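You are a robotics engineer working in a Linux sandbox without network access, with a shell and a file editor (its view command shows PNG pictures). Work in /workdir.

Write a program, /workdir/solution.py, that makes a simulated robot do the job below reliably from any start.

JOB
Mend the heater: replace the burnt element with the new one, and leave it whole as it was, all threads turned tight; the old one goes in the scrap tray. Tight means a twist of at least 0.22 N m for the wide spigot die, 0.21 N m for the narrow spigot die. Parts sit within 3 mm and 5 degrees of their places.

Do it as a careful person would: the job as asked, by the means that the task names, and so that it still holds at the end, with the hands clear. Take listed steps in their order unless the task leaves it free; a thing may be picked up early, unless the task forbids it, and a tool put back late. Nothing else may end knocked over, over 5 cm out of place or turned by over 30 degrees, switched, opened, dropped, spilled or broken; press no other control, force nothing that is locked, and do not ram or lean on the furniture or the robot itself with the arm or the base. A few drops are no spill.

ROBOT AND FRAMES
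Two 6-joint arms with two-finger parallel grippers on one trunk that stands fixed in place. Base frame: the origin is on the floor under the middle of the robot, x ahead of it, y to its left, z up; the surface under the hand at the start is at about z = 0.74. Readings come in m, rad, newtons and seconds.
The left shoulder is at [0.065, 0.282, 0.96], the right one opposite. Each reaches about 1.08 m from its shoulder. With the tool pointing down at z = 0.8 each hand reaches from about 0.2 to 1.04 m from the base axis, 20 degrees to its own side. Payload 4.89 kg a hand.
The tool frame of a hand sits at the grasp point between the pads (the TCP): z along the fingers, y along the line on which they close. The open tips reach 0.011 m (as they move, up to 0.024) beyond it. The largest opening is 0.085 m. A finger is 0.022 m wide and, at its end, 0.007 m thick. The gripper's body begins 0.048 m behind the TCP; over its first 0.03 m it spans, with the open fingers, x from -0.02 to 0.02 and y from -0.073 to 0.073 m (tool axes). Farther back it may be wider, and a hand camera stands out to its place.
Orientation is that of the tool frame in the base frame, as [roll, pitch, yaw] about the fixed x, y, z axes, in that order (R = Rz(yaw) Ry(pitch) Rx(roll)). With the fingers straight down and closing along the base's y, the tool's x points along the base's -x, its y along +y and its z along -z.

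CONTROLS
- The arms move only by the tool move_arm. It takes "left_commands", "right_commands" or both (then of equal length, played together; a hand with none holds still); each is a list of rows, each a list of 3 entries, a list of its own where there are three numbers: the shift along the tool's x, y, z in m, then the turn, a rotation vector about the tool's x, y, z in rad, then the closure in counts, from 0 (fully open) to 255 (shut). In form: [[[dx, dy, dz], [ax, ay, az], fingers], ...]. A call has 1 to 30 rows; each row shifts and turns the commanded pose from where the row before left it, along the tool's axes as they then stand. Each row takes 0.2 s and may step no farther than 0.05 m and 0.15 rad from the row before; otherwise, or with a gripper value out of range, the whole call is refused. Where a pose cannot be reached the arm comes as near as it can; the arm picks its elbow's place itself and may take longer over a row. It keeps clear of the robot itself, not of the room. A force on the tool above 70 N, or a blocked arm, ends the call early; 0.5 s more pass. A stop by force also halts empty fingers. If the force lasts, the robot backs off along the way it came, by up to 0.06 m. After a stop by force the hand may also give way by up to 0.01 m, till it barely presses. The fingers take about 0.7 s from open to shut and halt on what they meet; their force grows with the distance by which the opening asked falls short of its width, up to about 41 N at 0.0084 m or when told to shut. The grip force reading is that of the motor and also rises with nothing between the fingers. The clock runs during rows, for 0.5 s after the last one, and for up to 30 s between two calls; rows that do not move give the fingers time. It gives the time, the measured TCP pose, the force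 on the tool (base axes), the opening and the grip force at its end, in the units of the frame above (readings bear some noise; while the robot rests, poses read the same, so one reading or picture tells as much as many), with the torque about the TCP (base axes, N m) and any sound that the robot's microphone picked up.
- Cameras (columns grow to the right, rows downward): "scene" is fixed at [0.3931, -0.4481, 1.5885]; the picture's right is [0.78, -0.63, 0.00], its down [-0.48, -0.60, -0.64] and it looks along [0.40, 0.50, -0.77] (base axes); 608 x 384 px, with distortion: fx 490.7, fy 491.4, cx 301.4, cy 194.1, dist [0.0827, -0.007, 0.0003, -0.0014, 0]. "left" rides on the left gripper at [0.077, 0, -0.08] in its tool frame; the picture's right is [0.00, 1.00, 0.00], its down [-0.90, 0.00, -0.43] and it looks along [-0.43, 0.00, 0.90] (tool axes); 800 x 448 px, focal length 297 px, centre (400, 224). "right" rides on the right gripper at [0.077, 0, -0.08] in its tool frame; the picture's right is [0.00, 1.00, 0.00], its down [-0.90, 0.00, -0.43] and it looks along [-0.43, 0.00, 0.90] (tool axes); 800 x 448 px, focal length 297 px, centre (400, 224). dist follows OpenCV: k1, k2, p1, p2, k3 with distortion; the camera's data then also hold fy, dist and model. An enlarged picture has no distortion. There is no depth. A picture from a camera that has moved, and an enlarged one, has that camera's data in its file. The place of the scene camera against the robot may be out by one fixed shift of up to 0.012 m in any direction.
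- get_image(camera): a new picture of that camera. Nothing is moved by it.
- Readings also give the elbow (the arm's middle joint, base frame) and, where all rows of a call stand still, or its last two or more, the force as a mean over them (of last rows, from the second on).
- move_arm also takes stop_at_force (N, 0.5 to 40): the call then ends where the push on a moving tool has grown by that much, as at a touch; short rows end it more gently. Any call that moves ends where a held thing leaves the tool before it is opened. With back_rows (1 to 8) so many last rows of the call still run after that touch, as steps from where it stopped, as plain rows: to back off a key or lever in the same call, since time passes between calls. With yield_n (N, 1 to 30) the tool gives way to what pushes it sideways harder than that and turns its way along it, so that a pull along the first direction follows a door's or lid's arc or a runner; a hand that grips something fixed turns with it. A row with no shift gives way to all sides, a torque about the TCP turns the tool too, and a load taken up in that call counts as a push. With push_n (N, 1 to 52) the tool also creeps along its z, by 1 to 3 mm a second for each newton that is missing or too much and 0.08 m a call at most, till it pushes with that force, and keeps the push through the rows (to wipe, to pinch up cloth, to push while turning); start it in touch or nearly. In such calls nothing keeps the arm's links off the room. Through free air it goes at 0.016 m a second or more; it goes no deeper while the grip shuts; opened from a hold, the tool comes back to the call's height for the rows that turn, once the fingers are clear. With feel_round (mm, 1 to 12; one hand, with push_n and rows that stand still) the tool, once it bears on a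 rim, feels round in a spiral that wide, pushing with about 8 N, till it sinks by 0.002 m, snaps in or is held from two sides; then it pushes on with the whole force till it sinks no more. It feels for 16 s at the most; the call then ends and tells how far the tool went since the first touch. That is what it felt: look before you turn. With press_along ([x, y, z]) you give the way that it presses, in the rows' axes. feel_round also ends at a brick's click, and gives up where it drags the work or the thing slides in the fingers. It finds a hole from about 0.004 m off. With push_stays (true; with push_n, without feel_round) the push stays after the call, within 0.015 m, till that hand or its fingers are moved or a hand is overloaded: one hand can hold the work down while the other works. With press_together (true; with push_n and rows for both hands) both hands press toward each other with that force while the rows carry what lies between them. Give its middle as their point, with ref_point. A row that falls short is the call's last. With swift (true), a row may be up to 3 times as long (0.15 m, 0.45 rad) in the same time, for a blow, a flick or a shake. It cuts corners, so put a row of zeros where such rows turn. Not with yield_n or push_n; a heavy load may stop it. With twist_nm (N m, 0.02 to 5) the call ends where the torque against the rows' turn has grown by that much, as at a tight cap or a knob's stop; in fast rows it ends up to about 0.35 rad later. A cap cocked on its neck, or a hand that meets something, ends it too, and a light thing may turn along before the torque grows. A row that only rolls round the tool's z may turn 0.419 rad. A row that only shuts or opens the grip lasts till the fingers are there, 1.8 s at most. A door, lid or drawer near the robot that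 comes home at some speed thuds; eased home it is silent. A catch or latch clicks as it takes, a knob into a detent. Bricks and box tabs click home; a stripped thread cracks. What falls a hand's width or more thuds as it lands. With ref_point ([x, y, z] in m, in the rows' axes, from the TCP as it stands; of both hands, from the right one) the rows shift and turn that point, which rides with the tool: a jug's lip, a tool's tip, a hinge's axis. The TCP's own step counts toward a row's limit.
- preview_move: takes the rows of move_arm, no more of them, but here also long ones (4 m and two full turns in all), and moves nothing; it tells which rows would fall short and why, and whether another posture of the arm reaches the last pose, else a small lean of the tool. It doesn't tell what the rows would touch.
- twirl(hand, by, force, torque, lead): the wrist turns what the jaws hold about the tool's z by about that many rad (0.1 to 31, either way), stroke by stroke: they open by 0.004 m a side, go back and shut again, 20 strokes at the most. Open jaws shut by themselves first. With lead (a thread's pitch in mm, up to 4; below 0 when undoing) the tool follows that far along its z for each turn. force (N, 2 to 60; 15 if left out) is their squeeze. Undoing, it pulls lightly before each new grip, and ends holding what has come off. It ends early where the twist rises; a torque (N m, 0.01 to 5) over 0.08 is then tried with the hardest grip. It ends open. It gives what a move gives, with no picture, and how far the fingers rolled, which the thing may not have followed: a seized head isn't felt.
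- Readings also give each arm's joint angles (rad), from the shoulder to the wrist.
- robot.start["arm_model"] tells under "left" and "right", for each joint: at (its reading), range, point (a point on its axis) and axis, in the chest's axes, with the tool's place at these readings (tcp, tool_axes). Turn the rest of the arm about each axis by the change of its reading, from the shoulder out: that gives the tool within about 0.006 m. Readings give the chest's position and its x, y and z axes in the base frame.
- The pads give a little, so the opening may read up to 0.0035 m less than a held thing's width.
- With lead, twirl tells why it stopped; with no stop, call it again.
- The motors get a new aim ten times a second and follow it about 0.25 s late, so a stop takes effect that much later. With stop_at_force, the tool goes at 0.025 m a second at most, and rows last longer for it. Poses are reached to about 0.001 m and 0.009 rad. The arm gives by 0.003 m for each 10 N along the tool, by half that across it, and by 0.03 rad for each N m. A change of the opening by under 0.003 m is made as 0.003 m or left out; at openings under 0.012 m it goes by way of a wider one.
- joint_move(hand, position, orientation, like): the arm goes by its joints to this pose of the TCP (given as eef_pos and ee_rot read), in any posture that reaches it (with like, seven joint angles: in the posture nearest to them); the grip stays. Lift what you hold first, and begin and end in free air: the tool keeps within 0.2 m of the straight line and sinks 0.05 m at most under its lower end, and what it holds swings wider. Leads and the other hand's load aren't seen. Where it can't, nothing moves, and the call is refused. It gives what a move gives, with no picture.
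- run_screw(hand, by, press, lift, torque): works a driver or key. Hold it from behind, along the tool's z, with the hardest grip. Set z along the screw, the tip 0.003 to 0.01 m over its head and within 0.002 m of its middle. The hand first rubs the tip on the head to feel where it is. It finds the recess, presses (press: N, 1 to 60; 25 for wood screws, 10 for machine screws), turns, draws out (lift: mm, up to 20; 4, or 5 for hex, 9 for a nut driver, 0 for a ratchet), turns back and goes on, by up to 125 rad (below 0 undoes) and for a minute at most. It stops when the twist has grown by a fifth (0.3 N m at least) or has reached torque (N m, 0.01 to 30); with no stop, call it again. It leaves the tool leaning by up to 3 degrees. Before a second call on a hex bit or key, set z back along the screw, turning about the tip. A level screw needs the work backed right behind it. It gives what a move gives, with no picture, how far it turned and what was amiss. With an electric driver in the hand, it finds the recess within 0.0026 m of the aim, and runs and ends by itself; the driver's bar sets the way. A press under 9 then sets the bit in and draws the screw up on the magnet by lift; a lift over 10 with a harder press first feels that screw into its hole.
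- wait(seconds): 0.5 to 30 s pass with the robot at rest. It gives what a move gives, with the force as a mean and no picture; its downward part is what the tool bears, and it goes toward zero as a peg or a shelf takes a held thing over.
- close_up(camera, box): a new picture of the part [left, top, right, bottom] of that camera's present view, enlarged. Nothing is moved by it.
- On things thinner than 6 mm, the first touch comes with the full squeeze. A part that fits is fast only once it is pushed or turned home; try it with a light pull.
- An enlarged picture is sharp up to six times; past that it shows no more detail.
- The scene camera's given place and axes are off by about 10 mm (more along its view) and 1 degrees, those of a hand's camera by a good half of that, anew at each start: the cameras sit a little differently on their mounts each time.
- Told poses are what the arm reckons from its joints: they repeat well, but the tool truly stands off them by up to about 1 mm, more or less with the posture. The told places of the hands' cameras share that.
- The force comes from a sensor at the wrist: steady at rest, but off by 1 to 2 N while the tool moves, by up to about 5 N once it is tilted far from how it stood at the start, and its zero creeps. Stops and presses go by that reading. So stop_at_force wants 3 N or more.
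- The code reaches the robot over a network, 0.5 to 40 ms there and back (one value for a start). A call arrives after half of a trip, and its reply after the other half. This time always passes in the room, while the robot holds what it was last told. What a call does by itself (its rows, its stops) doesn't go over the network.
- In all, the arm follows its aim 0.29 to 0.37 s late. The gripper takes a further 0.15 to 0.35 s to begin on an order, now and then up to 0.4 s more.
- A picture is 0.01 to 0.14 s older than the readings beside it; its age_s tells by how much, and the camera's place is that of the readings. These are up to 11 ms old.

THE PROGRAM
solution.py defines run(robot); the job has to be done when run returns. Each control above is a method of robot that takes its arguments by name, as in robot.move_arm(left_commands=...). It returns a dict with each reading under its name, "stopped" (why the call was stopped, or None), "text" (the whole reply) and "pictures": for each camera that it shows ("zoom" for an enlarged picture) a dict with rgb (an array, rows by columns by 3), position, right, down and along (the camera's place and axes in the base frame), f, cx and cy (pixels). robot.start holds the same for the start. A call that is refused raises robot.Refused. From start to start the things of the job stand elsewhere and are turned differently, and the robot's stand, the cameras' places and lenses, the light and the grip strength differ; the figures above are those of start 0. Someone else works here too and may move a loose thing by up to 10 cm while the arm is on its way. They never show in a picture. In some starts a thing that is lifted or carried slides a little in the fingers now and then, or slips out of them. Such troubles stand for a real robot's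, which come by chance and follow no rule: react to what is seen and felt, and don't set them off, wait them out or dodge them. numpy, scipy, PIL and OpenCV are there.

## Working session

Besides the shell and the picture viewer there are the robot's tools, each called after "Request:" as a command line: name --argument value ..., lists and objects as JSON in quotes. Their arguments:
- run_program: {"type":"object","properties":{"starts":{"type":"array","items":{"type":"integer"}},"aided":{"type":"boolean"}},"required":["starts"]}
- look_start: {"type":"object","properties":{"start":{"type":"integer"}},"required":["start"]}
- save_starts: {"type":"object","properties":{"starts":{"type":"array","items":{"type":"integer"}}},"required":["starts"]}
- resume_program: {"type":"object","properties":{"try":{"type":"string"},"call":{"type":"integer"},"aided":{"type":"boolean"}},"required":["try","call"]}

Start 0 reads:
time_s: 0.0
left_eef_pos: [0.6372, 0.3059, 1.1024]
left_ee_rot: [3.142, 0.0, 3.142]
left_contact_force: [-0.3, -0.1, 0.0]
left_ft_torque: [0.02, -0.05, -0.01]
left_finger_gap: 0.0853
left_grasp_force: 0.1
left_joint angles: [-0.035, 0.194, 0.0, 1.459, 1.655, 1.571, -0.035]
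left_elbow: [0.142, 0.416, 1.377]
right_eef_pos: [0.6809, -0.394, 1.0232]
right_ee_rot: [3.142, 0.0, 3.141]
right_contact_force: [0.1, 0.0, 0.0]
right_ft_torque: [0.0, 0.01, 0.0]
right_finger_gap: 0.0853
right_grasp_force: 0.0
right_joint angles: [-0.176, 0.305, 0.0, 1.524, 1.829, 1.571, -0.176]
right_elbow: [0.1871, -0.4351, 1.365]
chest position: [-0.0001, 0.0, 0.9599]
chest axes: [[1.0, 0.0, 0.0], [0.0, 1.0, 0.0], [0.0, 0.0, 1.0]]
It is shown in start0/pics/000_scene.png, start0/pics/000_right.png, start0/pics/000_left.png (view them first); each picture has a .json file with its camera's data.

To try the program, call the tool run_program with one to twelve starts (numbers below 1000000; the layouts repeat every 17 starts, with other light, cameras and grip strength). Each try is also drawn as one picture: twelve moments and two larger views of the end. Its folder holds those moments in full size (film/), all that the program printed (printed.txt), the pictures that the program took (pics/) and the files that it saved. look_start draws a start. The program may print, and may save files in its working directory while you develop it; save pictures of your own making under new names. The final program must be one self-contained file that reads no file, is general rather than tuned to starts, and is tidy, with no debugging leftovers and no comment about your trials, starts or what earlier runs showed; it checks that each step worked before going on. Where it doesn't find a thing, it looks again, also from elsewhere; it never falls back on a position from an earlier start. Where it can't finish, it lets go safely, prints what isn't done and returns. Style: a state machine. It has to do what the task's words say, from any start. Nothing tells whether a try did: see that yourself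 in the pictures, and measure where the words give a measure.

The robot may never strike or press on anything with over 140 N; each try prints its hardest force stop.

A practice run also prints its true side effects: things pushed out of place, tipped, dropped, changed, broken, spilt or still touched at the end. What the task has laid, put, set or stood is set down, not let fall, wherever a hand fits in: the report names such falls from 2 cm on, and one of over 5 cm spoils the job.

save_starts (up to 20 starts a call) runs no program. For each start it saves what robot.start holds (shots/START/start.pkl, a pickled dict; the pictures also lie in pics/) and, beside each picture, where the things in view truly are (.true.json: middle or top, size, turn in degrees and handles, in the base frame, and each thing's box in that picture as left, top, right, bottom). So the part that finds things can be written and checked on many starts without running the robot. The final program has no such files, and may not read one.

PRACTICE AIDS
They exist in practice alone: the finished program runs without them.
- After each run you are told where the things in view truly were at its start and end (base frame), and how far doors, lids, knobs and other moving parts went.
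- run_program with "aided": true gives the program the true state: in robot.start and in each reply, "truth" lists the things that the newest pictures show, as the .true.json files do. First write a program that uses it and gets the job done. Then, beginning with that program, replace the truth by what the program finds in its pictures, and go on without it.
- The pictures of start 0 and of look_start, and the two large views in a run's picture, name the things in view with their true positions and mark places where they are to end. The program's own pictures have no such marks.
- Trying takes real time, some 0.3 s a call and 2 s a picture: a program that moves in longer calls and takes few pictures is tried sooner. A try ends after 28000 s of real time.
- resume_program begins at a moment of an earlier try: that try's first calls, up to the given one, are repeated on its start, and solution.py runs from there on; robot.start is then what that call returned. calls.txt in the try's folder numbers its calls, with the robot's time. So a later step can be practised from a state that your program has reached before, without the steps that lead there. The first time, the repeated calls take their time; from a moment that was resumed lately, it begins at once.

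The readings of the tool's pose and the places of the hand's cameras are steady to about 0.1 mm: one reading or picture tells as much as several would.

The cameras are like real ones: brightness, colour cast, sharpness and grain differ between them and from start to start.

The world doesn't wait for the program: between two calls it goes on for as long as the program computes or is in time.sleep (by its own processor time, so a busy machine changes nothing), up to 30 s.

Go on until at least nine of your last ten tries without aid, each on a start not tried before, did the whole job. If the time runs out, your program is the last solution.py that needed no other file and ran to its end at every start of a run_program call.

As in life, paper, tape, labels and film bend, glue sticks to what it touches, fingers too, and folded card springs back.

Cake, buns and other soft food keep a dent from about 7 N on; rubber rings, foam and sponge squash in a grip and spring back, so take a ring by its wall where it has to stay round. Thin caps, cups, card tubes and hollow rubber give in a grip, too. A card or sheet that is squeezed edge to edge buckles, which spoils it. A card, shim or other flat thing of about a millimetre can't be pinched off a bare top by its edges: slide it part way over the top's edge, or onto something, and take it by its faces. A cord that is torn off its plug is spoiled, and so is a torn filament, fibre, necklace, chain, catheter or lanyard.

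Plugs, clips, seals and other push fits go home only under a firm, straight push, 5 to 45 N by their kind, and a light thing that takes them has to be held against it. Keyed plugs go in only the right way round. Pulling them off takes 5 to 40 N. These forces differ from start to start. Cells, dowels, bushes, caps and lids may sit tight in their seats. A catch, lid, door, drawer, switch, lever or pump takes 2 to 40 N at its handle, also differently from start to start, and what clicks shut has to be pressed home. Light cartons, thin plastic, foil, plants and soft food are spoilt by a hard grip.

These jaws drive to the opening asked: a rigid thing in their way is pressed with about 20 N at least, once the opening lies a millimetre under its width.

```bash
cd /workdir && ls -laR . | head -50 && cat start0/pics/*.json; nproc; free -g; python3 -c "import sys, numpy, scipy, cv2, PIL; print(sys.version, numpy.__version__, scipy.__version__, cv2.__version__, PIL.__version__)"; pip list 2>/dev/null
```

```text
.:
total 16
drwxr-xr-x  4 agent agent 4096 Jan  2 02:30 .
drwxr-xr-x 22 root  root  4096 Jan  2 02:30 ..
drwxr-xr-x  2 agent agent 4096 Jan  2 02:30 pics
drwxr-xr-x  3 agent agent 4096 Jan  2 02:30 start0

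./pics:
total 8
drwxr-xr-x 2 agent agent 4096 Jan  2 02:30 .
drwxr-xr-x 4 agent agent 4096 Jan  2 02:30 ..

./start0:
total 12
drwxr-xr-x 3 agent agent 4096 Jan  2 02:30 .
drwxr-xr-x 4 agent agent 4096 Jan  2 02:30 ..
drwxr-xr-x 2 agent agent 4096 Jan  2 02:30 pics

./start0/pics:
total 1280
drwxr-xr-x 2 agent agent   4096 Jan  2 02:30 .
drwxr-xr-x 3 agent agent   4096 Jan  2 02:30 ..
-rw-r--r-- 1 agent agent    195 Jan  1  1970 000_left.json
-rw-r--r-- 1 agent agent 455956 Jan  1  1970 000_left.png
-rw-r--r-- 1 agent agent    193 Jan  1  1970 000_right.json
-rw-r--r-- 1 agent agent 454604 Jan  1  1970 000_right.png
-rw-r--r-- 1 agent agent    276 Jan  1  1970 000_scene.json
-rw-r--r-- 1 agent agent 374836 Jan  1  1970 000_scene.png
{"position": [0.5611, 0.3049, 1.1817], "right": [0.0001, 1.0, 0.0006], "down": [0.9027, -0.0004, 0.4303], "along": [0.4303, 0.0005, -0.9027], "f": 297.2, "cx": 400.0, "cy": 224.0, "age_s": 0.018}{"position": [0.6047, -0.3949, 1.1038], "right": [0.0006, 1.0, 0.001], "down": [0.9024, -0.001, 0.4308], "along": [0.4308, 0.0007, -0.9024], "f": 297.2, "cx": 400.0, "cy": 224.0, "age_s": 0.04}{"position": [0.3931, -0.4481, 1.5885], "right": [0.7801, -0.6257, 0.0], "down": [-0.4831, -0.6024, -0.6354], "along": [0.3976, 0.4957, -0.7722], "f": 490.7, "cx": 301.4, "cy": 194.1, "fy": 491.4, "dist": [0.0827, -0.007, 0.0003, -0.0014, 0], "model": "radial", "age_s": 0.06}2
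               total        used        free      shared  buff/cache   available
Mem:               3           0           3           0           0           3
Swap:              0           0           0
3.13.15 (main, Aug  5 2026, 12:25:43) [GCC 15.3.0] 2.3.5 1.16.1 4.12.0 12.3.0
```

View /workdir/start0/pics/000_scene.png

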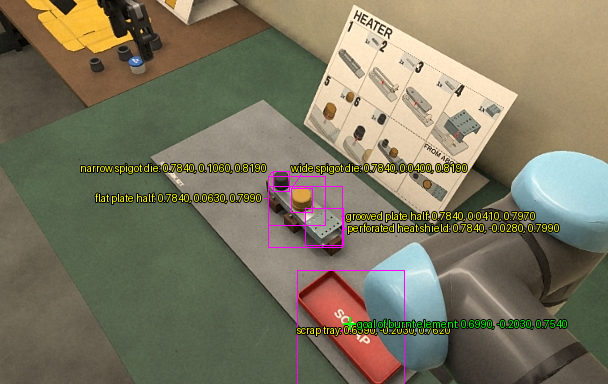

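View /workdir/start0/pics/000_right.png

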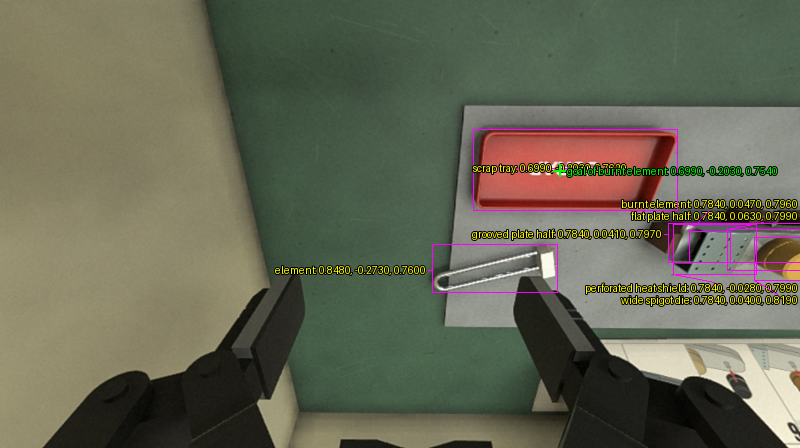

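View /workdir/start0/pics/000_left.png

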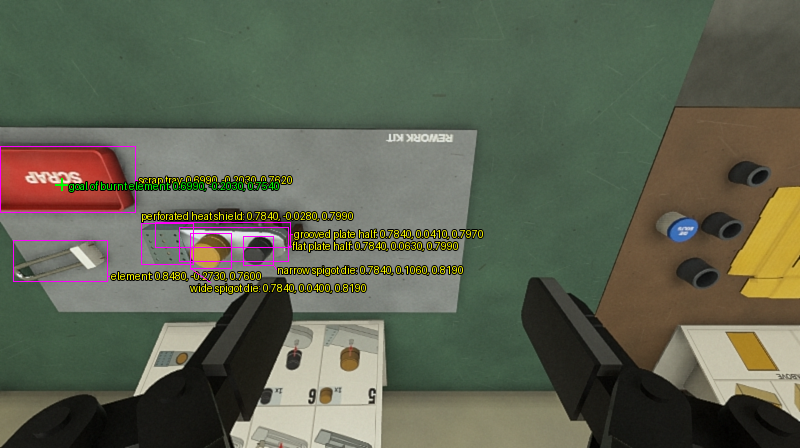

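Request:
save_starts --starts '[0,1,2,3,4,5,6,7,8,9,10,11,12,13,14,15,16]'

```text
shots/0: start.pkl, pics/000_scene.true.json, pics/000_right.true.json, pics/000_left.true.json
shots/1: start.pkl, pics/000_scene.true.json, pics/000_right.true.json, pics/000_left.true.json
shots/2: start.pkl, pics/000_scene.true.json, pics/000_right.true.json, pics/000_left.true.json
shots/3: start.pkl, pics/000_scene.true.json, pics/000_right.true.json, pics/000_left.true.json
shots/4: start.pkl, pics/000_scene.true.json, pics/000_right.true.json, pics/000_left.true.json
shots/5: start.pkl, pics/000_scene.true.json, pics/000_right.true.json, pics/000_left.true.json
shots/6: start.pkl, pics/000_scene.true.json, pics/000_right.true.json, pics/000_left.true.json
shots/7: start.pkl, pics/000_scene.true.json, pics/000_right.true.json, pics/000_left.true.json
shots/8: start.pkl, pics/000_scene.true.json, pics/000_right.true.json, pics/000_left.true.json
shots/9: start.pkl, pics/000_scene.true.json, pics/000_right.true.json, pics/000_left.true.json
shots/10: start.pkl, pics/000_scene.true.json, pics/000_right.true.json, pics/000_left.true.json
shots/11: start.pkl, pics/000_scene.true.json, pics/000_right.true.json, pics/000_left.true.json
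shots/12: start.pkl, pics/000_scene.true.json, pics/000_right.true.json, pics/000_left.true.json
shots/13: start.pkl, pics/000_scene.true.json, pics/000_right.true.json, pics/000_left.true.json
shots/14: start.pkl, pics/000_scene.true.json, pics/000_right.true.json, pics/000_left.true.json
shots/15: start.pkl, pics/000_scene.true.json, pics/000_right.true.json, pics/000_left.true.json
shots/16: start.pkl, pics/000_scene.true.json, pics/000_right.true.json, pics/000_left.true.json
```

```bash
cd /workdir && ls shots/0 shots/0/pics && cat shots/0/pics/000_left.true.json; echo; cat shots/0/pics/000_right.true.json; echo; python3 -c "
import pickle
d=pickle.load(open('shots/0/start.pkl','rb'))
for k,v in d.items():
    if k=='pictures':
        for c,p in v.items(): print(c,{a:(b if a!='rgb' else b.shape) for a,b in p.items()})
    else: print(k,':',v)
"
```

```text
shots/0:
pics
start.pkl

shots/0/pics:
000_left.json
000_left.png
000_left.true.json
000_right.json
000_right.png
000_right.true.json
000_scene.json
000_scene.png
000_scene.true.json
{"time_s": 0.0, "things": [{"name": "element", "centre": [0.848, -0.273, 0.76], "size": [0.167, 0.04, 0.024], "yaw": 107.0, "tilt": 0, "foot_top_z": [0.748, 0.772], "box": [13, 240, 107, 281]}, {"name": "flat plate half", "centre": [0.784, 0.063, 0.799], "size": [0.15, 0.052, 0.01], "yaw": -90.0, "tilt": 0, "foot_top_z": [0.794, 0.804], "box": [179, 227, 288, 261]}, {"name": "perforated heat shield", "centre": [0.784, -0.028, 0.799], "size": [0.052, 0.056, 0.023], "yaw": -90.0, "tilt": 0, "foot_top_z": [0.787, 0.81], "box": [141, 223, 193, 264]}, {"name": "wide spigot die", "centre": [0.784, 0.04, 0.819], "size": [0.042, 0.042, 0.03], "yaw": -90.0, "tilt": 0, "foot_top_z": [0.804, 0.834], "box": [190, 233, 231, 268]}, {"name": "narrow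 spigot die", "centre": [0.784, 0.106, 0.819], "size": [0.032, 0.032, 0.03], "yaw": -90.0, "tilt": 0, "foot_top_z": [0.804, 0.834], "box": [243, 236, 273, 265]}, {"name": "burnt element", "centre": [0.784, 0.047, 0.796], "size": [0.167, 0.04, 0.024], "yaw": -90.0, "tilt": 0, "foot_top_z": [0.784, 0.808]}, {"name": "scrap", "top": [0.699, -0.203, 0.754], "size": [0.204, 0.084], "yaw": -90.0}, {"name": "scrap tray", "centre": [0.699, -0.203, 0.762], "size": [0.21, 0.09, 0.025], "yaw": -90.0, "tilt": 0, "foot_top_z": [0.75, 0.775], "box": [0, 146, 135, 212]}, {"name": "grooved plate half", "centre": [0.784, 0.041, 0.797], "size": [0.194, 0.052, 0.034], "yaw": -90.0, "tilt": 0, "foot_top_z": [0.78, 0.814], "box": [155, 222, 290, 247]}]}
{"time_s": 0.0, "things": [{"name": "element", "centre": [0.848, -0.273, 0.76], "size": [0.167, 0.04, 0.024], "yaw": 107.0, "tilt": 0, "foot_top_z": [0.748, 0.772], "box": [432, 244, 557, 292]}, {"name": "flat plate half", "centre": [0.784, 0.063, 0.799], "size": [0.15, 0.052, 0.01], "yaw": -90.0, "tilt": 0, "foot_top_z": [0.794, 0.804], "box": [727, 229, 800, 270]}, {"name": "perforated heat shield", "centre": [0.784, -0.028, 0.799], "size": [0.052, 0.056, 0.023], "yaw": -90.0, "tilt": 0, "foot_top_z": [0.787, 0.81], "box": [673, 224, 756, 274]}, {"name": "wide spigot die", "centre": [0.784, 0.04, 0.819], "size": [0.042, 0.042, 0.03], "yaw": -90.0, "tilt": 0, "foot_top_z": [0.804, 0.834], "box": [754, 237, 800, 280]}, {"name": "narrow spigot die", "centre": [0.784, 0.106, 0.819], "size": [0.032, 0.032, 0.03], "yaw": -90.0, "tilt": 0, "foot_top_z": [0.804, 0.834]}, {"name": "burnt element", "centre": [0.784, 0.047, 0.796], "size": [0.167, 0.04, 0.024], "yaw": -90.0, "tilt": 0, "foot_top_z": [0.784, 0.808], "box": [689, 231, 730, 262]}, {"name":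 "scrap", "top": [0.699, -0.203, 0.754], "size": [0.204, 0.084], "yaw": -90.0}, {"name": "scrap tray", "centre": [0.699, -0.203, 0.762], "size": [0.21, 0.09, 0.025], "yaw": -90.0, "tilt": 0, "foot_top_z": [0.75, 0.775], "box": [473, 129, 677, 210]}, {"name": "grooved plate half", "centre": [0.784, 0.041, 0.797], "size": [0.194, 0.052, 0.034], "yaw": -90.0, "tilt": 0, "foot_top_z": [0.78, 0.814], "box": [668, 223, 800, 262]}]}
stopped : None
text : time_s: 0.0
left_eef_pos: [0.6372, 0.3059, 1.1024]
left_ee_rot: [3.142, 0.0, 3.142]
left_contact_force: [-0.3, -0.1, 0.0]
left_ft_torque: [0.02, -0.05, -0.01]
left_finger_gap: 0.0853
left_grasp_force: 0.1
left_joint angles: [-0.035, 0.194, 0.0, 1.459, 1.655, 1.571, -0.035]
left_elbow: [0.142, 0.416, 1.377]
right_eef_pos: [0.6809, -0.394, 1.0232]
right_ee_rot: [3.142, 0.0, 3.141]
right_contact_force: [0.1, 0.0, 0.0]
right_ft_torque: [0.0, 0.01, 0.0]
right_finger_gap: 0.0853
right_grasp_force: 0.0
right_joint angles: [-0.176, 0.305, 0.0, 1.524, 1.829, 1.571, -0.176]
right_elbow: [0.1871, -0.4351, 1.365]
chest position: [-0.0001, 0.0, 0.9599]
chest axes: [[1.0, 0.0, 0.0], [0.0, 1.0, 0.0], [0.0, 0.0, 1.0]]
time_s : 0.0
left_eef_pos : [0.6372, 0.3059, 1.1024]
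left_ee_rot : [3.142, 0.0, 3.142]
left_contact_force : [-0.3, -0.1, 0.0]
left_ft_torque : [0.02, -0.05, -0.01]
left_finger_gap : 0.0853
left_grasp_force : 0.1
left_joint angles : [-0.035, 0.194, 0.0, 1.459, 1.655, 1.571, -0.035]
left_elbow : [0.142, 0.416, 1.377]
right_eef_pos : [0.6809, -0.394, 1.0232]
right_ee_rot : [3.142, 0.0, 3.141]
right_contact_force : [0.1, 0.0, 0.0]
right_ft_torque : [0.0, 0.01, 0.0]
right_finger_gap : 0.0853
right_grasp_force : 0.0
right_joint angles : [-0.176, 0.305, 0.0, 1.524, 1.829, 1.571, -0.176]
right_elbow : [0.1871, -0.4351, 1.365]
chest position : [-0.0001, 0.0, 0.9599]
chest axes : [[1.0, 0.0, 0.0], [0.0, 1.0, 0.0], [0.0, 0.0, 1.0]]
scene {'position': array([ 0.3931, -0.4481,  1.5885]), 'right': array([ 0.7801, -0.6257,  0.    ]), 'down': array([-0.4831, -0.6024, -0.6354]), 'along': array([ 0.3976,  0.4957, -0.7722]), 'f': 490.7, 'cx': 301.4, 'cy': 194.1, 'fy': 491.4, 'dist': array([ 0.0827, -0.007 ,  0.0003, -0.0014,  0.    ]), 'model': 'radial', 'age_s': 0.06, 'rgb': (384, 608, 3)}
right {'position': array([ 0.6047, -0.3949,  1.1038]), 'right': array([6.e-04, 1.e+00, 1.e-03]), 'down': array([ 0.9024, -0.001 ,  0.4308]), 'along': array([ 4.308e-01,  7.000e-04, -9.024e-01]), 'f': 297.2, 'cx': 400.0, 'cy': 224.0, 'age_s': 0.04, 'rgb': (448, 800, 3)}
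left {'position': array([0.5611, 0.3049, 1.1817]), 'right': array([1.e-04, 1.e+00, 6.e-04]), 'down': array([ 9.027e-01, -4.000e-04,  4.303e-01]), 'along': array([ 4.303e-01,  5.000e-04, -9.027e-01]), 'f': 297.2, 'cx': 400.0, 'cy': 224.0, 'age_s': 0.018, 'rgb': (448, 800, 3)}
arm_model : {'left': {'at': [-0.03456, 0.19443, 0.00017, 1.45944, 1.65387, 1.57045, -0.03403], 'range': [[-2.96706, 2.96706], [-1.65806, 1.95477], [0.0, 0.0], [0.03491, 2.86234], [-1.15192, 4.76475], [-2.96706, 2.96706], [-3.05433, 3.05433]], 'point': [[0.06, 0.42, 0.0], [0.0648, 0.2821, 0.0], [0.0648, 0.2821, 0.0], [0.1423, 0.4158, 0.417], [0.5327, 0.4293, 0.3845], [0.5371, 0.3024, 0.3845], [0.637, 0.3058, 0.2845]], 'axis': [[0.0, 0.0, -1.0], [-0.0345, 0.9994, 0.0], [0.0, 0.0, 0.0], [-0.0345, 0.9994, 0.0], [0.0345, -0.9994, 0.0], [0.9994, 0.0345, 0.0], [0.0, 0.0003, 1.0]], 'slides': [False, False, False, False, False, False, False], 'tcp': [0.637, 0.3058, 0.1424], 'tool_axes': [[-1.0, -0.0004, 0.0], [-0.0004, 1.0, -0.0003], [0.0, -0.0003, -1.0]]}, 'right': {'at': [-0.17558, 0.30526, 0.0, 1.52385, 1.82963, 1.57045, -0.17558], 'range': [[-2.96706, 2.96706], [-1.65806, 1.95477], [0.0, 0.0], [0.03491, 2.86234], [-1.15192, 4.76475], [-2.96706, 2.96706], [-3.05433, 3.05433]], 'point': [[0.06, -0.42, 0.0], [0.0841, -0.2841, 0.0], [0.0841, -0.2841, 0.0], [0.187, -0.4354, 0.4054], [0.5601, -0.5016, 0.3052], [0.5823, -0.3766, 0.3052], [0.6808, -0.394, 0.2052]], 'axis': [[0.0, 0.0, 1.0], [0.1747, 0.9846, 0.0], [0.0, 0.0, 0.0], [0.1747, 0.9846, 0.0], [-0.1747, -0.9846, 0.0], [-0.9846, 0.1747, -0.0004], [0.0005, 0.0002, -1.0]], 'slides': [False, False, False, False, False, False, False], 'tcp': [0.6809, -0.394, 0.0632], 'tool_axes': [[-1.0, 0.0, -0.0005], [0.0, 1.0, 0.0002], [0.0005, 0.0002, -1.0]]}}
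```

```bash
cd /workdir && python3 -c "
import pickle, numpy as np, cv2
for cam in ['scene']:
    ims=[]
    for s in range(17):
        d=pickle.load(open(f'shots/{s}/start.pkl','rb'))
        im=d['pictures'][cam]['rgb'].copy()
        cv2.putText(im,str(s),(5,25),0,1,(255,255,0),2)
        ims.append(im)
        print(s, im.shape, [ (c,p['rgb'].shape, p['f']) for c,p in d['pictures'].items()])
    ims=[cv2.resize(i,(608,384)) for i in ims]
    ims.append(np.zeros_like(ims[0]))
    for k in range(2):
        g=np.vstack([np.hstack(ims[9*k+3*r:9*k+3*r+3]) for r in range(3)])
        cv2.imwrite(f'/tmp/grid_{cam}{k}.png',g[...,::-1])
"
```

```text
0 (384, 608, 3) [('scene', (384, 608, 3), 490.7), ('right', (448, 800, 3), 297.2), ('left', (448, 800, 3), 297.2)]
1 (384, 608, 3) [('scene', (384, 608, 3), 450.5), ('right', (448, 800, 3), 297.2), ('left', (448, 800, 3), 297.2)]
2 (384, 608, 3) [('scene', (384, 608, 3), 508.0), ('right', (448, 800, 3), 297.2), ('left', (448, 800, 3), 297.2)]
3 (384, 608, 3) [('scene', (384, 608, 3), 508.0), ('right', (448, 800, 3), 297.2), ('left', (448, 800, 3), 297.2)]
4 (384, 608, 3) [('scene', (384, 608, 3), 508.0), ('right', (448, 800, 3), 297.2), ('left', (448, 800, 3), 297.2)]
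5 (384, 608, 3) [('scene', (384, 608, 3), 490.3), ('right', (448, 800, 3), 297.2), ('left', (448, 800, 3), 297.2)]
6 (384, 608, 3) [('scene', (384, 608, 3), 508.0), ('right', (448, 800, 3), 297.2), ('left', (448, 800, 3), 297.2)]
7 (384, 608, 3) [('scene', (384, 608, 3), 508.0), ('right', (448, 800, 3), 297.2), ('left', (448, 800, 3), 297.2)]
8 (384, 608, 3) [('scene', (384, 608, 3), 508.0), ('right', (448, 800, 3), 297.2), ('left', (448, 800, 3), 297.2)]
9 (384, 608, 3) [('scene', (384, 608, 3), 409.4), ('right', (448, 800, 3), 297.2), ('left', (448, 800, 3), 297.2)]
10 (384, 608, 3) [('scene', (384, 608, 3), 508.0), ('right', (448, 800, 3), 297.2), ('left', (448, 800, 3), 297.2)]
11 (384, 608, 3) [('scene', (384, 608, 3), 508.0), ('right', (448, 800, 3), 297.2), ('left', (448, 800, 3), 297.2)]
12 (384, 608, 3) [('scene', (384, 608, 3), 508.0), ('right', (448, 800, 3), 297.2), ('left', (448, 800, 3), 297.2)]
13 (384, 608, 3) [('scene', (384, 608, 3), 508.0), ('right', (448, 800, 3), 297.2), ('left', (448, 800, 3), 297.2)]
14 (384, 608, 3) [('scene', (384, 608, 3), 508.0), ('right', (448, 800, 3), 297.2), ('left', (448, 800, 3), 297.2)]
15 (384, 608, 3) [('scene', (384, 608, 3), 508.0), ('right', (448, 800, 3), 297.2), ('left', (448, 800, 3), 297.2)]
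16 (384, 608, 3) [('scene', (384, 608, 3), 407.0), ('right', (448, 800, 3), 297.2), ('left', (448, 800, 3), 297.2)]
```

View /tmp/grid_scene0.png

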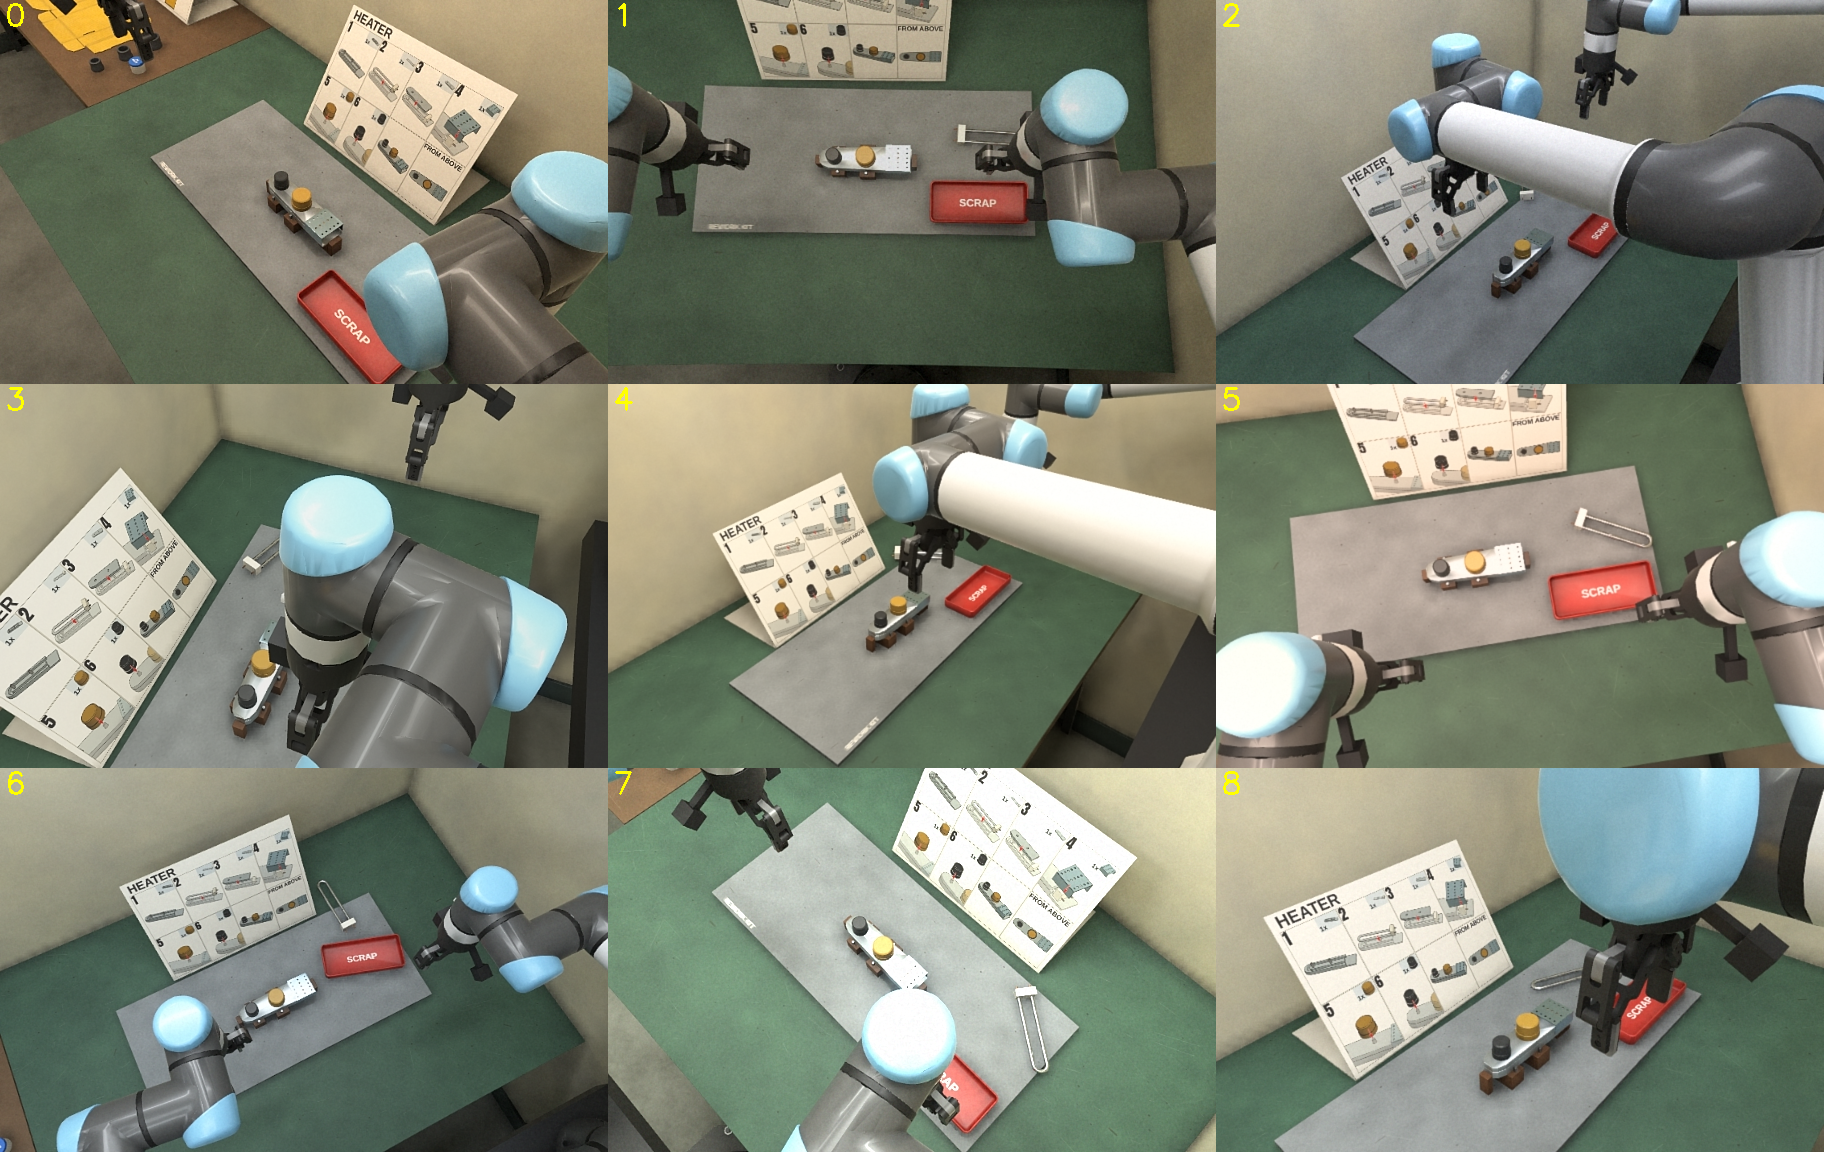

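View /tmp/grid_scene1.png

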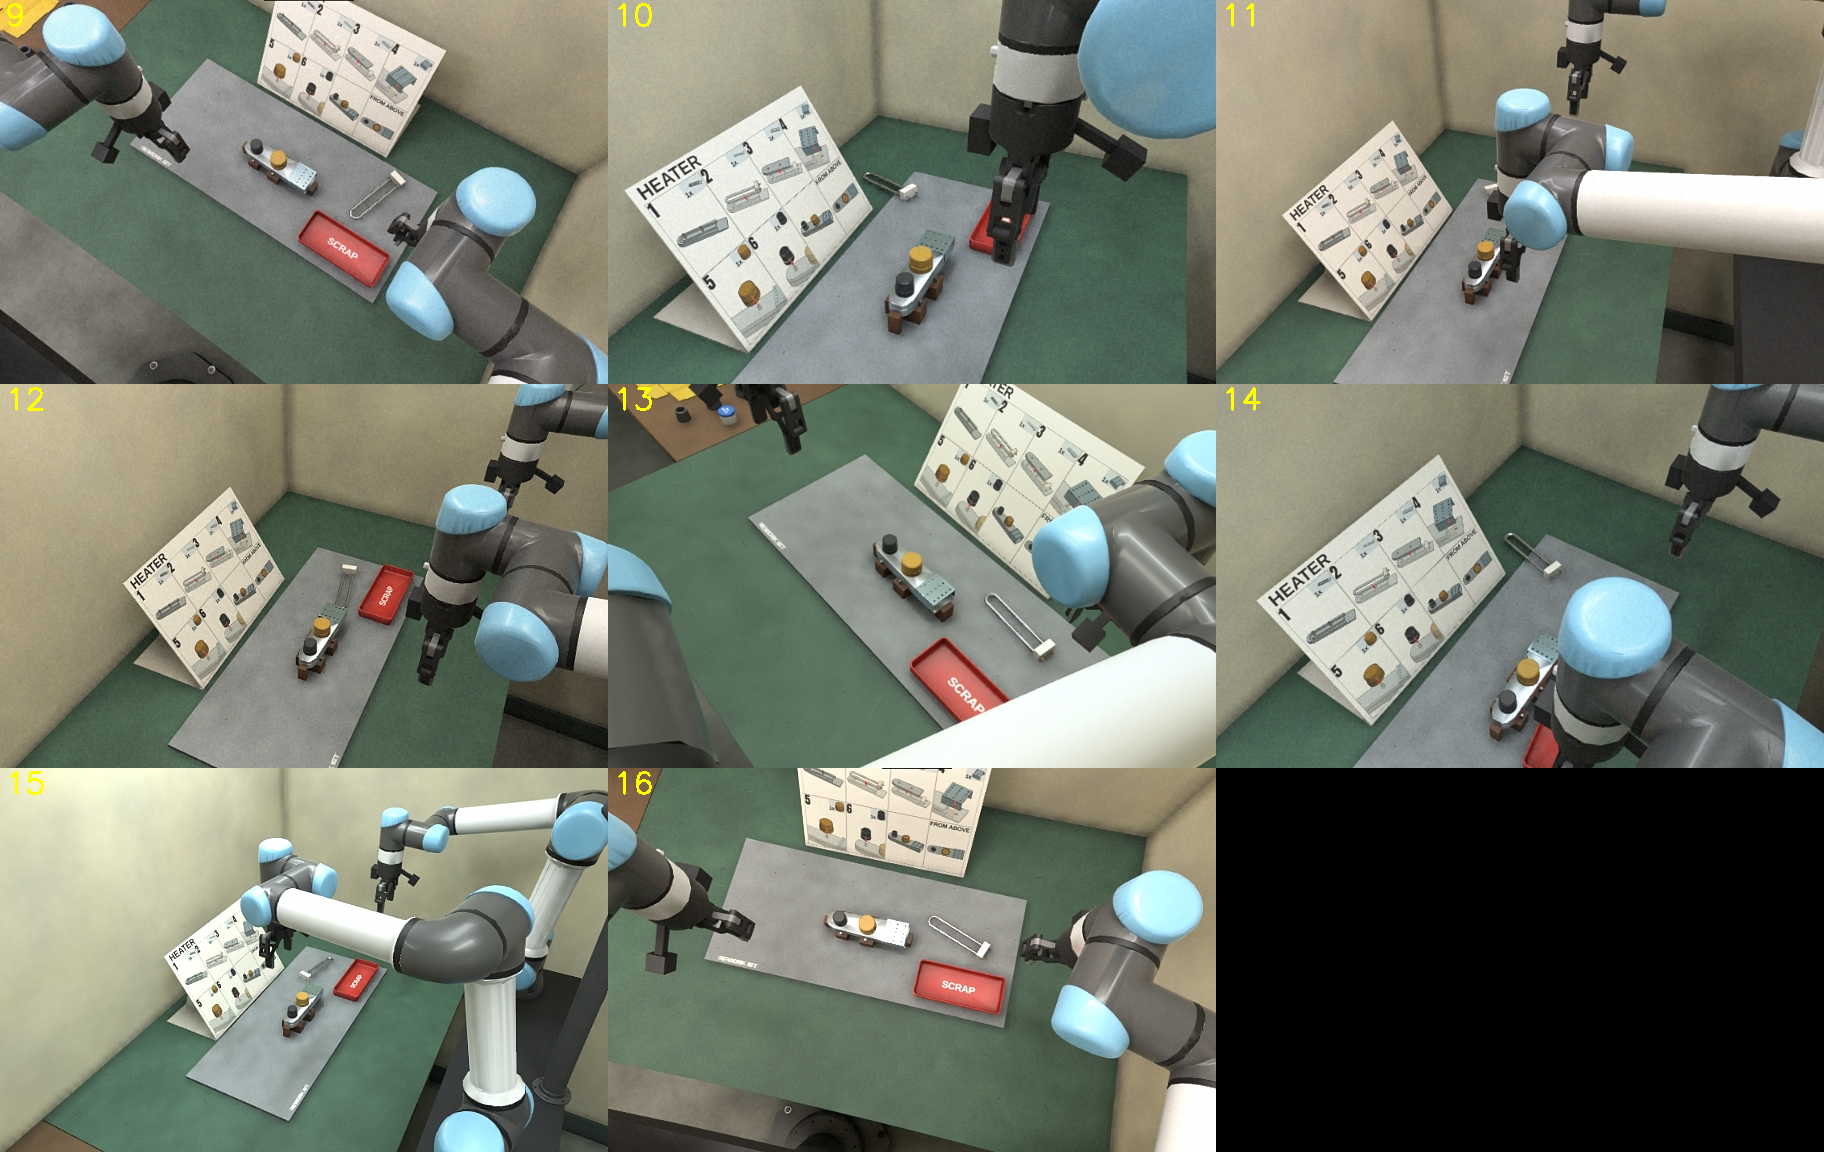

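```bash
cd /workdir && python3 -c "
import json, pickle
for s in range(17):
    T={}
    for c in ['scene','left','right']:
        for t in json.load(open(f'shots/{s}/pics/000_{c}.true.json'))['things']:
            T[t['name']]=t
    d=pickle.load(open(f'shots/{s}/start.pkl','rb'))
    print('--',s, d['left_eef_pos'], d['right_eef_pos'], d['pictures']['scene']['position'])
    for n,t in sorted(T.items()):
        if n=='scrap': continue
        print('   ',n[:18].ljust(18),t.get('centre',t.get('top')),t['size'],t['yaw'])
"
```

```text
-- 0 [0.6372, 0.3059, 1.1024] [0.6809, -0.394, 1.0232] [ 0.3931 -0.4481  1.5885]
    burnt element      [0.784, 0.047, 0.796] [0.167, 0.04, 0.024] -90.0
    element            [0.848, -0.273, 0.76] [0.167, 0.04, 0.024] 107.0
    flat plate half    [0.784, 0.063, 0.799] [0.15, 0.052, 0.01] -90.0
    grooved plate half [0.784, 0.041, 0.797] [0.194, 0.052, 0.034] -90.0
    narrow spigot die  [0.784, 0.106, 0.819] [0.032, 0.032, 0.03] -90.0
    perforated heat sh [0.784, -0.028, 0.799] [0.052, 0.056, 0.023] -90.0
    scrap tray         [0.699, -0.203, 0.762] [0.21, 0.09, 0.025] -90.0
    wide spigot die    [0.784, 0.04, 0.819] [0.042, 0.042, 0.03] -90.0
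-- 1 [0.6167, 0.2582, 1.0341] [0.6192, -0.2286, 1.0188] [ 0.4647 -0.0583  1.7585]
    burnt element      [0.684, 0.047, 0.796] [0.167, 0.04, 0.024] -90.0
    element            [0.747, -0.241, 0.76] [0.167, 0.04, 0.024] 87.0
    flat plate half    [0.684, 0.063, 0.799] [0.15, 0.052, 0.01] -90.0
    grooved plate half [0.684, 0.041, 0.797] [0.194, 0.052, 0.034] -90.0
    narrow spigot die  [0.684, 0.106, 0.819] [0.032, 0.032, 0.03] -90.0
    perforated heat sh [0.684, -0.028, 0.799] [0.052, 0.056, 0.023] -90.0
    rework kit board   [0.694, 0.042, 0.765] [0.74, 0.33, 0.049] -90.0
    rework kit leaflet [0.977, 0.079, 0.873] [0.42, 0.193, 0.265] -90.0
    scrap tray         [0.599, -0.203, 0.762] [0.21, 0.09, 0.025] -90.0
    wide spigot die    [0.684, 0.04, 0.819] [0.042, 0.042, 0.03] -90.0
-- 2 [0.6402, 0.215, 1.072] [0.6348, -0.2563, 1.0712] [0.0957 0.788  1.6543]
    burnt element      [0.634, 0.047, 0.796] [0.167, 0.04, 0.024] -90.0
    element            [0.84, -0.266, 0.757] [0.167, 0.04, 0.024] 126.0
    flat plate half    [0.634, 0.063, 0.799] [0.15, 0.052, 0.01] -90.0
    grooved plate half [0.634, 0.041, 0.797] [0.194, 0.052, 0.034] -90.0
    narrow spigot die  [0.634, 0.106, 0.819] [0.032, 0.032, 0.03] -90.0
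    perforated heat sh [0.634, -0.028, 0.799] [0.052, 0.056, 0.023] -90.0
    rework kit board   [0.644, 0.042, 0.765] [0.74, 0.33, 0.049] -90.0
    rework kit leaflet [0.925, 0.044, 0.873] [0.42, 0.193, 0.265] -88.0
    scrap tray         [0.549, -0.203, 0.762] [0.21, 0.09, 0.025] -90.0
    wide spigot die    [0.634, 0.04, 0.819] [0.042, 0.042, 0.03] -90.0
-- 3 [0.5291, 0.1848, 1.0719] [0.519, -0.2113, 1.1255] [0.4642 0.424  1.6095]
    element            [0.794, -0.267, 0.76] [0.167, 0.04, 0.024] 70.0
    flat plate half    [0.684, 0.063, 0.799] [0.15, 0.052, 0.01] -90.0
    grooved plate half [0.684, 0.041, 0.797] [0.194, 0.052, 0.034] -90.0
    narrow spigot die  [0.684, 0.106, 0.819] [0.032, 0.032, 0.03] -90.0
    perforated heat sh [0.684, -0.028, 0.799] [0.052, 0.056, 0.023] -90.0
    rework kit board   [0.694, 0.042, 0.765] [0.74, 0.33, 0.049] -90.0
    scrap tray         [0.599, -0.203, 0.762] [0.21, 0.09, 0.025] -90.0
    wide spigot die    [0.684, 0.04, 0.819] [0.042, 0.042, 0.03] -90.0
-- 4 [0.5145, 0.2231, 1.11] [0.6286, -0.268, 1.0392] [0.1281 0.7981 1.5934]
    burnt element      [0.734, 0.047, 0.796] [0.167, 0.04, 0.024] -90.0
    element            [0.882, -0.26, 0.76] [0.167, 0.04, 0.024] 36.0
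    flat plate half    [0.734, 0.063, 0.799] [0.15, 0.052, 0.01] -90.0
    grooved plate half [0.734, 0.041, 0.797] [0.194, 0.052, 0.034] -90.0
    narrow spigot die  [0.734, 0.106, 0.819] [0.032, 0.032, 0.03] -90.0
    perforated heat sh [0.734, -0.028, 0.799] [0.052, 0.056, 0.023] -90.0
    rework kit board   [0.744, 0.042, 0.765] [0.74, 0.33, 0.049] -90.0
    scrap tray         [0.649, -0.203, 0.762] [0.21, 0.09, 0.025] -90.0
    wide spigot die    [0.734, 0.04, 0.819] [0.042, 0.042, 0.03] -90.0
-- 5 [0.5314, 0.1791, 1.0837] [0.5582, -0.245, 1.0835] [ 0.5001 -0.0138  1.7502]
    element            [0.77, -0.255, 0.76] [0.167, 0.04, 0.024] 62.0
    flat plate half    [0.734, 0.063, 0.799] [0.15, 0.052, 0.01] -90.0
    grooved plate half [0.734, 0.041, 0.797] [0.194, 0.052, 0.034] -90.0
    narrow spigot die  [0.734, 0.106, 0.819] [0.032, 0.032, 0.03] -90.0
    perforated heat sh [0.734, -0.028, 0.799] [0.052, 0.056, 0.023] -90.0
    rework kit board   [0.744, 0.042, 0.765] [0.74, 0.33, 0.049] -90.0
    scrap tray         [0.649, -0.203, 0.762] [0.21, 0.09, 0.025] -90.0
    wide spigot die    [0.734, 0.04, 0.819] [0.042, 0.042, 0.03] -90.0
-- 6 [0.5638, 0.2099, 1.0587] [0.5485, -0.288, 1.0337] [0.3408 0.1297 2.011 ]
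    burnt element      [0.684, 0.047, 0.796] [0.167, 0.04, 0.024] -90.0
    element            [0.87, -0.224, 0.76] [0.167, 0.04, 0.024] -179.0
    flat plate half    [0.684, 0.063, 0.799] [0.15, 0.052, 0.01] -90.0
    grooved plate half [0.684, 0.041, 0.797] [0.194, 0.052, 0.034] -90.0
    narrow spigot die  [0.684, 0.106, 0.819] [0.032, 0.032, 0.03] -90.0
    perforated heat sh [0.684, -0.028, 0.799] [0.052, 0.056, 0.023] -90.0
    rework kit board   [0.694, 0.042, 0.765] [0.74, 0.33, 0.049] -90.0
    scrap tray         [0.697, -0.215, 0.762] [0.21, 0.09, 0.025] -108.0
    wide spigot die    [0.684, 0.04, 0.819] [0.042, 0.042, 0.03] -90.0
-- 7 [0.6306, 0.2346, 1.0705] [0.5269, -0.1912, 1.0453] [ 0.4706 -0.2562  1.7444]
    burnt element      [0.684, 0.047, 0.796] [0.167, 0.04, 0.024] -90.0
    element            [0.787, -0.269, 0.76] [0.167, 0.04, 0.024] 53.0
    flat plate half    [0.684, 0.063, 0.799] [0.15, 0.052, 0.01] -90.0
    grooved plate half [0.684, 0.041, 0.797] [0.194, 0.052, 0.034] -90.0
    narrow spigot die  [0.684, 0.106, 0.819] [0.032, 0.032, 0.03] -90.0
    perforated heat sh [0.684, -0.028, 0.799] [0.052, 0.056, 0.023] -90.0
    rework kit board   [0.694, 0.042, 0.765] [0.74, 0.33, 0.049] -90.0
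    scrap tray         [0.599, -0.203, 0.762] [0.21, 0.09, 0.025] -90.0
    wide spigot die    [0.684, 0.04, 0.819] [0.042, 0.042, 0.03] -90.0
-- 8 [0.5194, 0.2114, 1.1048] [0.5858, -0.2213, 1.0606] [0.3662 0.5349 1.3991]
    element            [0.869, -0.188, 0.76] [0.167, 0.04, 0.024] -116.0
    flat plate half    [0.784, 0.063, 0.799] [0.15, 0.052, 0.01] -90.0
    grooved plate half [0.784, 0.041, 0.797] [0.194, 0.052, 0.034] -90.0
    narrow spigot die  [0.784, 0.106, 0.819] [0.032, 0.032, 0.03] -90.0
    perforated heat sh [0.784, -0.028, 0.799] [0.052, 0.056, 0.023] -90.0
    scrap tray         [0.699, -0.203, 0.762] [0.21, 0.09, 0.025] -90.0
    wide spigot die    [0.784, 0.04, 0.819] [0.042, 0.042, 0.03] -90.0
-- 9 [0.6107, 0.1742, 1.0381] [0.7031, -0.3339, 1.0223] [ 0.4711 -0.2368  1.7201]
    burnt element      [0.784, 0.048, 0.796] [0.167, 0.04, 0.024] -90.0
    element            [0.856, -0.202, 0.76] [0.167, 0.04, 0.024] -17.0
    flat plate half    [0.784, 0.063, 0.799] [0.15, 0.052, 0.01] -90.0
    grooved plate half [0.784, 0.041, 0.797] [0.194, 0.052, 0.034] -90.0
    narrow spigot die  [0.784, 0.106, 0.819] [0.032, 0.032, 0.03] -90.0
    perforated heat sh [0.784, -0.028, 0.799] [0.052, 0.056, 0.023] -90.0
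    rework kit board   [0.794, 0.042, 0.765] [0.74, 0.33, 0.049] -90.0
    scrap tray         [0.699, -0.203, 0.762] [0.21, 0.09, 0.025] -90.0
    wide spigot die    [0.784, 0.04, 0.819] [0.042, 0.042, 0.03] -90.0
-- 10 [0.6002, 0.2287, 1.0769] [0.6022, -0.2779, 1.0464] [0.5288 0.6504 1.4086]
    element            [0.994, -0.244, 0.757] [0.167, 0.04, 0.024] 159.0
    flat plate half    [0.784, 0.063, 0.799] [0.15, 0.052, 0.01] -90.0
    grooved plate half [0.784, 0.041, 0.797] [0.194, 0.052, 0.034] -90.0
    narrow spigot die  [0.784, 0.106, 0.819] [0.032, 0.032, 0.03] -90.0
    perforated heat sh [0.784, -0.028, 0.799] [0.052, 0.056, 0.023] -90.0
    rework kit board   [0.794, 0.042, 0.765] [0.74, 0.33, 0.049] -90.0
    scrap tray         [0.699, -0.203, 0.762] [0.21, 0.09, 0.025] -90.0
    wide spigot die    [0.784, 0.04, 0.819] [0.042, 0.042, 0.03] -90.0
-- 11 [0.573, 0.2075, 1.0413] [0.5865, -0.257, 1.1137] [0.3828 0.8015 1.6401]
    element            [0.791, -0.267, 0.76] [0.167, 0.04, 0.024] -47.0
    flat plate half    [0.734, 0.013, 0.799] [0.15, 0.052, 0.01] -90.0
    grooved plate half [0.734, -0.009, 0.797] [0.194, 0.052, 0.034] -90.0
    narrow spigot die  [0.734, 0.056, 0.819] [0.032, 0.032, 0.03] -90.0
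    perforated heat sh [0.734, -0.078, 0.799] [0.052, 0.056, 0.023] -90.0
    rework kit board   [0.744, -0.008, 0.765] [0.74, 0.33, 0.049] -90.0
    scrap tray         [0.649, -0.253, 0.762] [0.21, 0.09, 0.025] -90.0
    wide spigot die    [0.734, -0.01, 0.819] [0.042, 0.042, 0.03] -90.0
-- 12 [0.6099, 0.2348, 1.0525] [0.5829, -0.249, 1.0433] [0.5602 0.814  1.695 ]
    element            [0.91, -0.18, 0.76] [0.167, 0.04, 0.024] -77.0
    flat plate half    [0.884, 0.063, 0.799] [0.15, 0.052, 0.01] -90.0
    grooved plate half [0.884, 0.041, 0.797] [0.194, 0.052, 0.034] -90.0
    narrow spigot die  [0.884, 0.106, 0.819] [0.032, 0.032, 0.03] -90.0
    perforated heat sh [0.884, -0.028, 0.799] [0.052, 0.056, 0.023] -90.0
    scrap tray         [0.799, -0.203, 0.762] [0.21, 0.09, 0.025] -90.0
    wide spigot die    [0.884, 0.04, 0.819] [0.042, 0.042, 0.03] -90.0
-- 13 [0.5504, 0.1075, 1.0951] [0.685, -0.4248, 1.0249] [ 0.2813 -0.513   1.612 ]
    burnt element      [0.684, -0.053, 0.796] [0.167, 0.04, 0.024] -90.0
    element            [0.775, -0.26, 0.76] [0.167, 0.04, 0.024] -95.0
    flat plate half    [0.684, -0.037, 0.799] [0.15, 0.052, 0.01] -90.0
    grooved plate half [0.684, -0.059, 0.797] [0.194, 0.052, 0.034] -90.0
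    narrow spigot die  [0.684, 0.006, 0.819] [0.032, 0.032, 0.03] -90.0
    perforated heat sh [0.684, -0.128, 0.799] [0.052, 0.056, 0.023] -90.0
    rework kit board   [0.694, -0.058, 0.765] [0.74, 0.33, 0.049] -90.0
    scrap tray         [0.599, -0.303, 0.762] [0.21, 0.09, 0.025] -90.0
    wide spigot die    [0.684, -0.06, 0.819] [0.042, 0.042, 0.03] -90.0
-- 14 [0.5644, 0.2095, 1.0353] [0.5913, -0.2089, 1.0317] [0.5015 0.4261 1.6322]
    element            [0.908, -0.249, 0.76] [0.167, 0.04, 0.024] 164.0
    flat plate half    [0.734, 0.063, 0.799] [0.15, 0.052, 0.01] -90.0
    grooved plate half [0.734, 0.041, 0.797] [0.194, 0.052, 0.034] -90.0
    narrow spigot die  [0.734, 0.106, 0.819] [0.032, 0.032, 0.03] -90.0
    perforated heat sh [0.734, -0.028, 0.799] [0.052, 0.056, 0.023] -90.0
    rework kit board   [0.744, 0.042, 0.765] [0.74, 0.33, 0.049] -90.0
    scrap tray         [0.639, 0.058, 0.762] [0.21, 0.09, 0.025] 98.0
    wide spigot die    [0.734, 0.04, 0.819] [0.042, 0.042, 0.03] -90.0
-- 15 [0.6098, 0.1624, 1.1003] [0.4971, -0.3287, 1.0377] [0.0513 1.0832 1.8311]
    burnt element      [0.634, -0.003, 0.796] [0.167, 0.04, 0.024] -90.0
    element            [0.701, -0.263, 0.76] [0.167, 0.04, 0.024] 78.0
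    flat plate half    [0.634, 0.013, 0.799] [0.15, 0.052, 0.01] -90.0
    grooved plate half [0.634, -0.009, 0.797] [0.194, 0.052, 0.034] -90.0
    narrow spigot die  [0.634, 0.056, 0.819] [0.032, 0.032, 0.03] -90.0
    perforated heat sh [0.634, -0.078, 0.799] [0.052, 0.056, 0.023] -90.0
    rework kit board   [0.644, -0.008, 0.765] [0.74, 0.33, 0.049] -90.0
    rework kit leaflet [0.914, -0.008, 0.873] [0.42, 0.193, 0.265] -90.0
    scrap tray         [0.549, -0.253, 0.762] [0.21, 0.09, 0.025] -90.0
    wide spigot die    [0.634, -0.01, 0.819] [0.042, 0.042, 0.03] -90.0
-- 16 [0.5463, 0.1255, 1.0899] [0.6262, -0.4352, 1.0457] [ 0.4249 -0.215   1.743 ]
    burnt element      [0.684, -0.053, 0.796] [0.167, 0.04, 0.024] -90.0
    element            [0.727, -0.271, 0.76] [0.167, 0.04, 0.024] -110.0
    flat plate half    [0.684, -0.037, 0.799] [0.15, 0.052, 0.01] -90.0
    grooved plate half [0.684, -0.059, 0.797] [0.194, 0.052, 0.034] -90.0
    narrow spigot die  [0.684, 0.006, 0.819] [0.032, 0.032, 0.03] -90.0
    perforated heat sh [0.684, -0.128, 0.799] [0.052, 0.056, 0.023] -90.0
    rework kit board   [0.694, -0.058, 0.765] [0.74, 0.33, 0.049] -90.0
    scrap tray         [0.599, -0.303, 0.762] [0.21, 0.09, 0.025] -90.0
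    wide spigot die    [0.684, -0.06, 0.819] [0.042, 0.042, 0.03] -90.0
```

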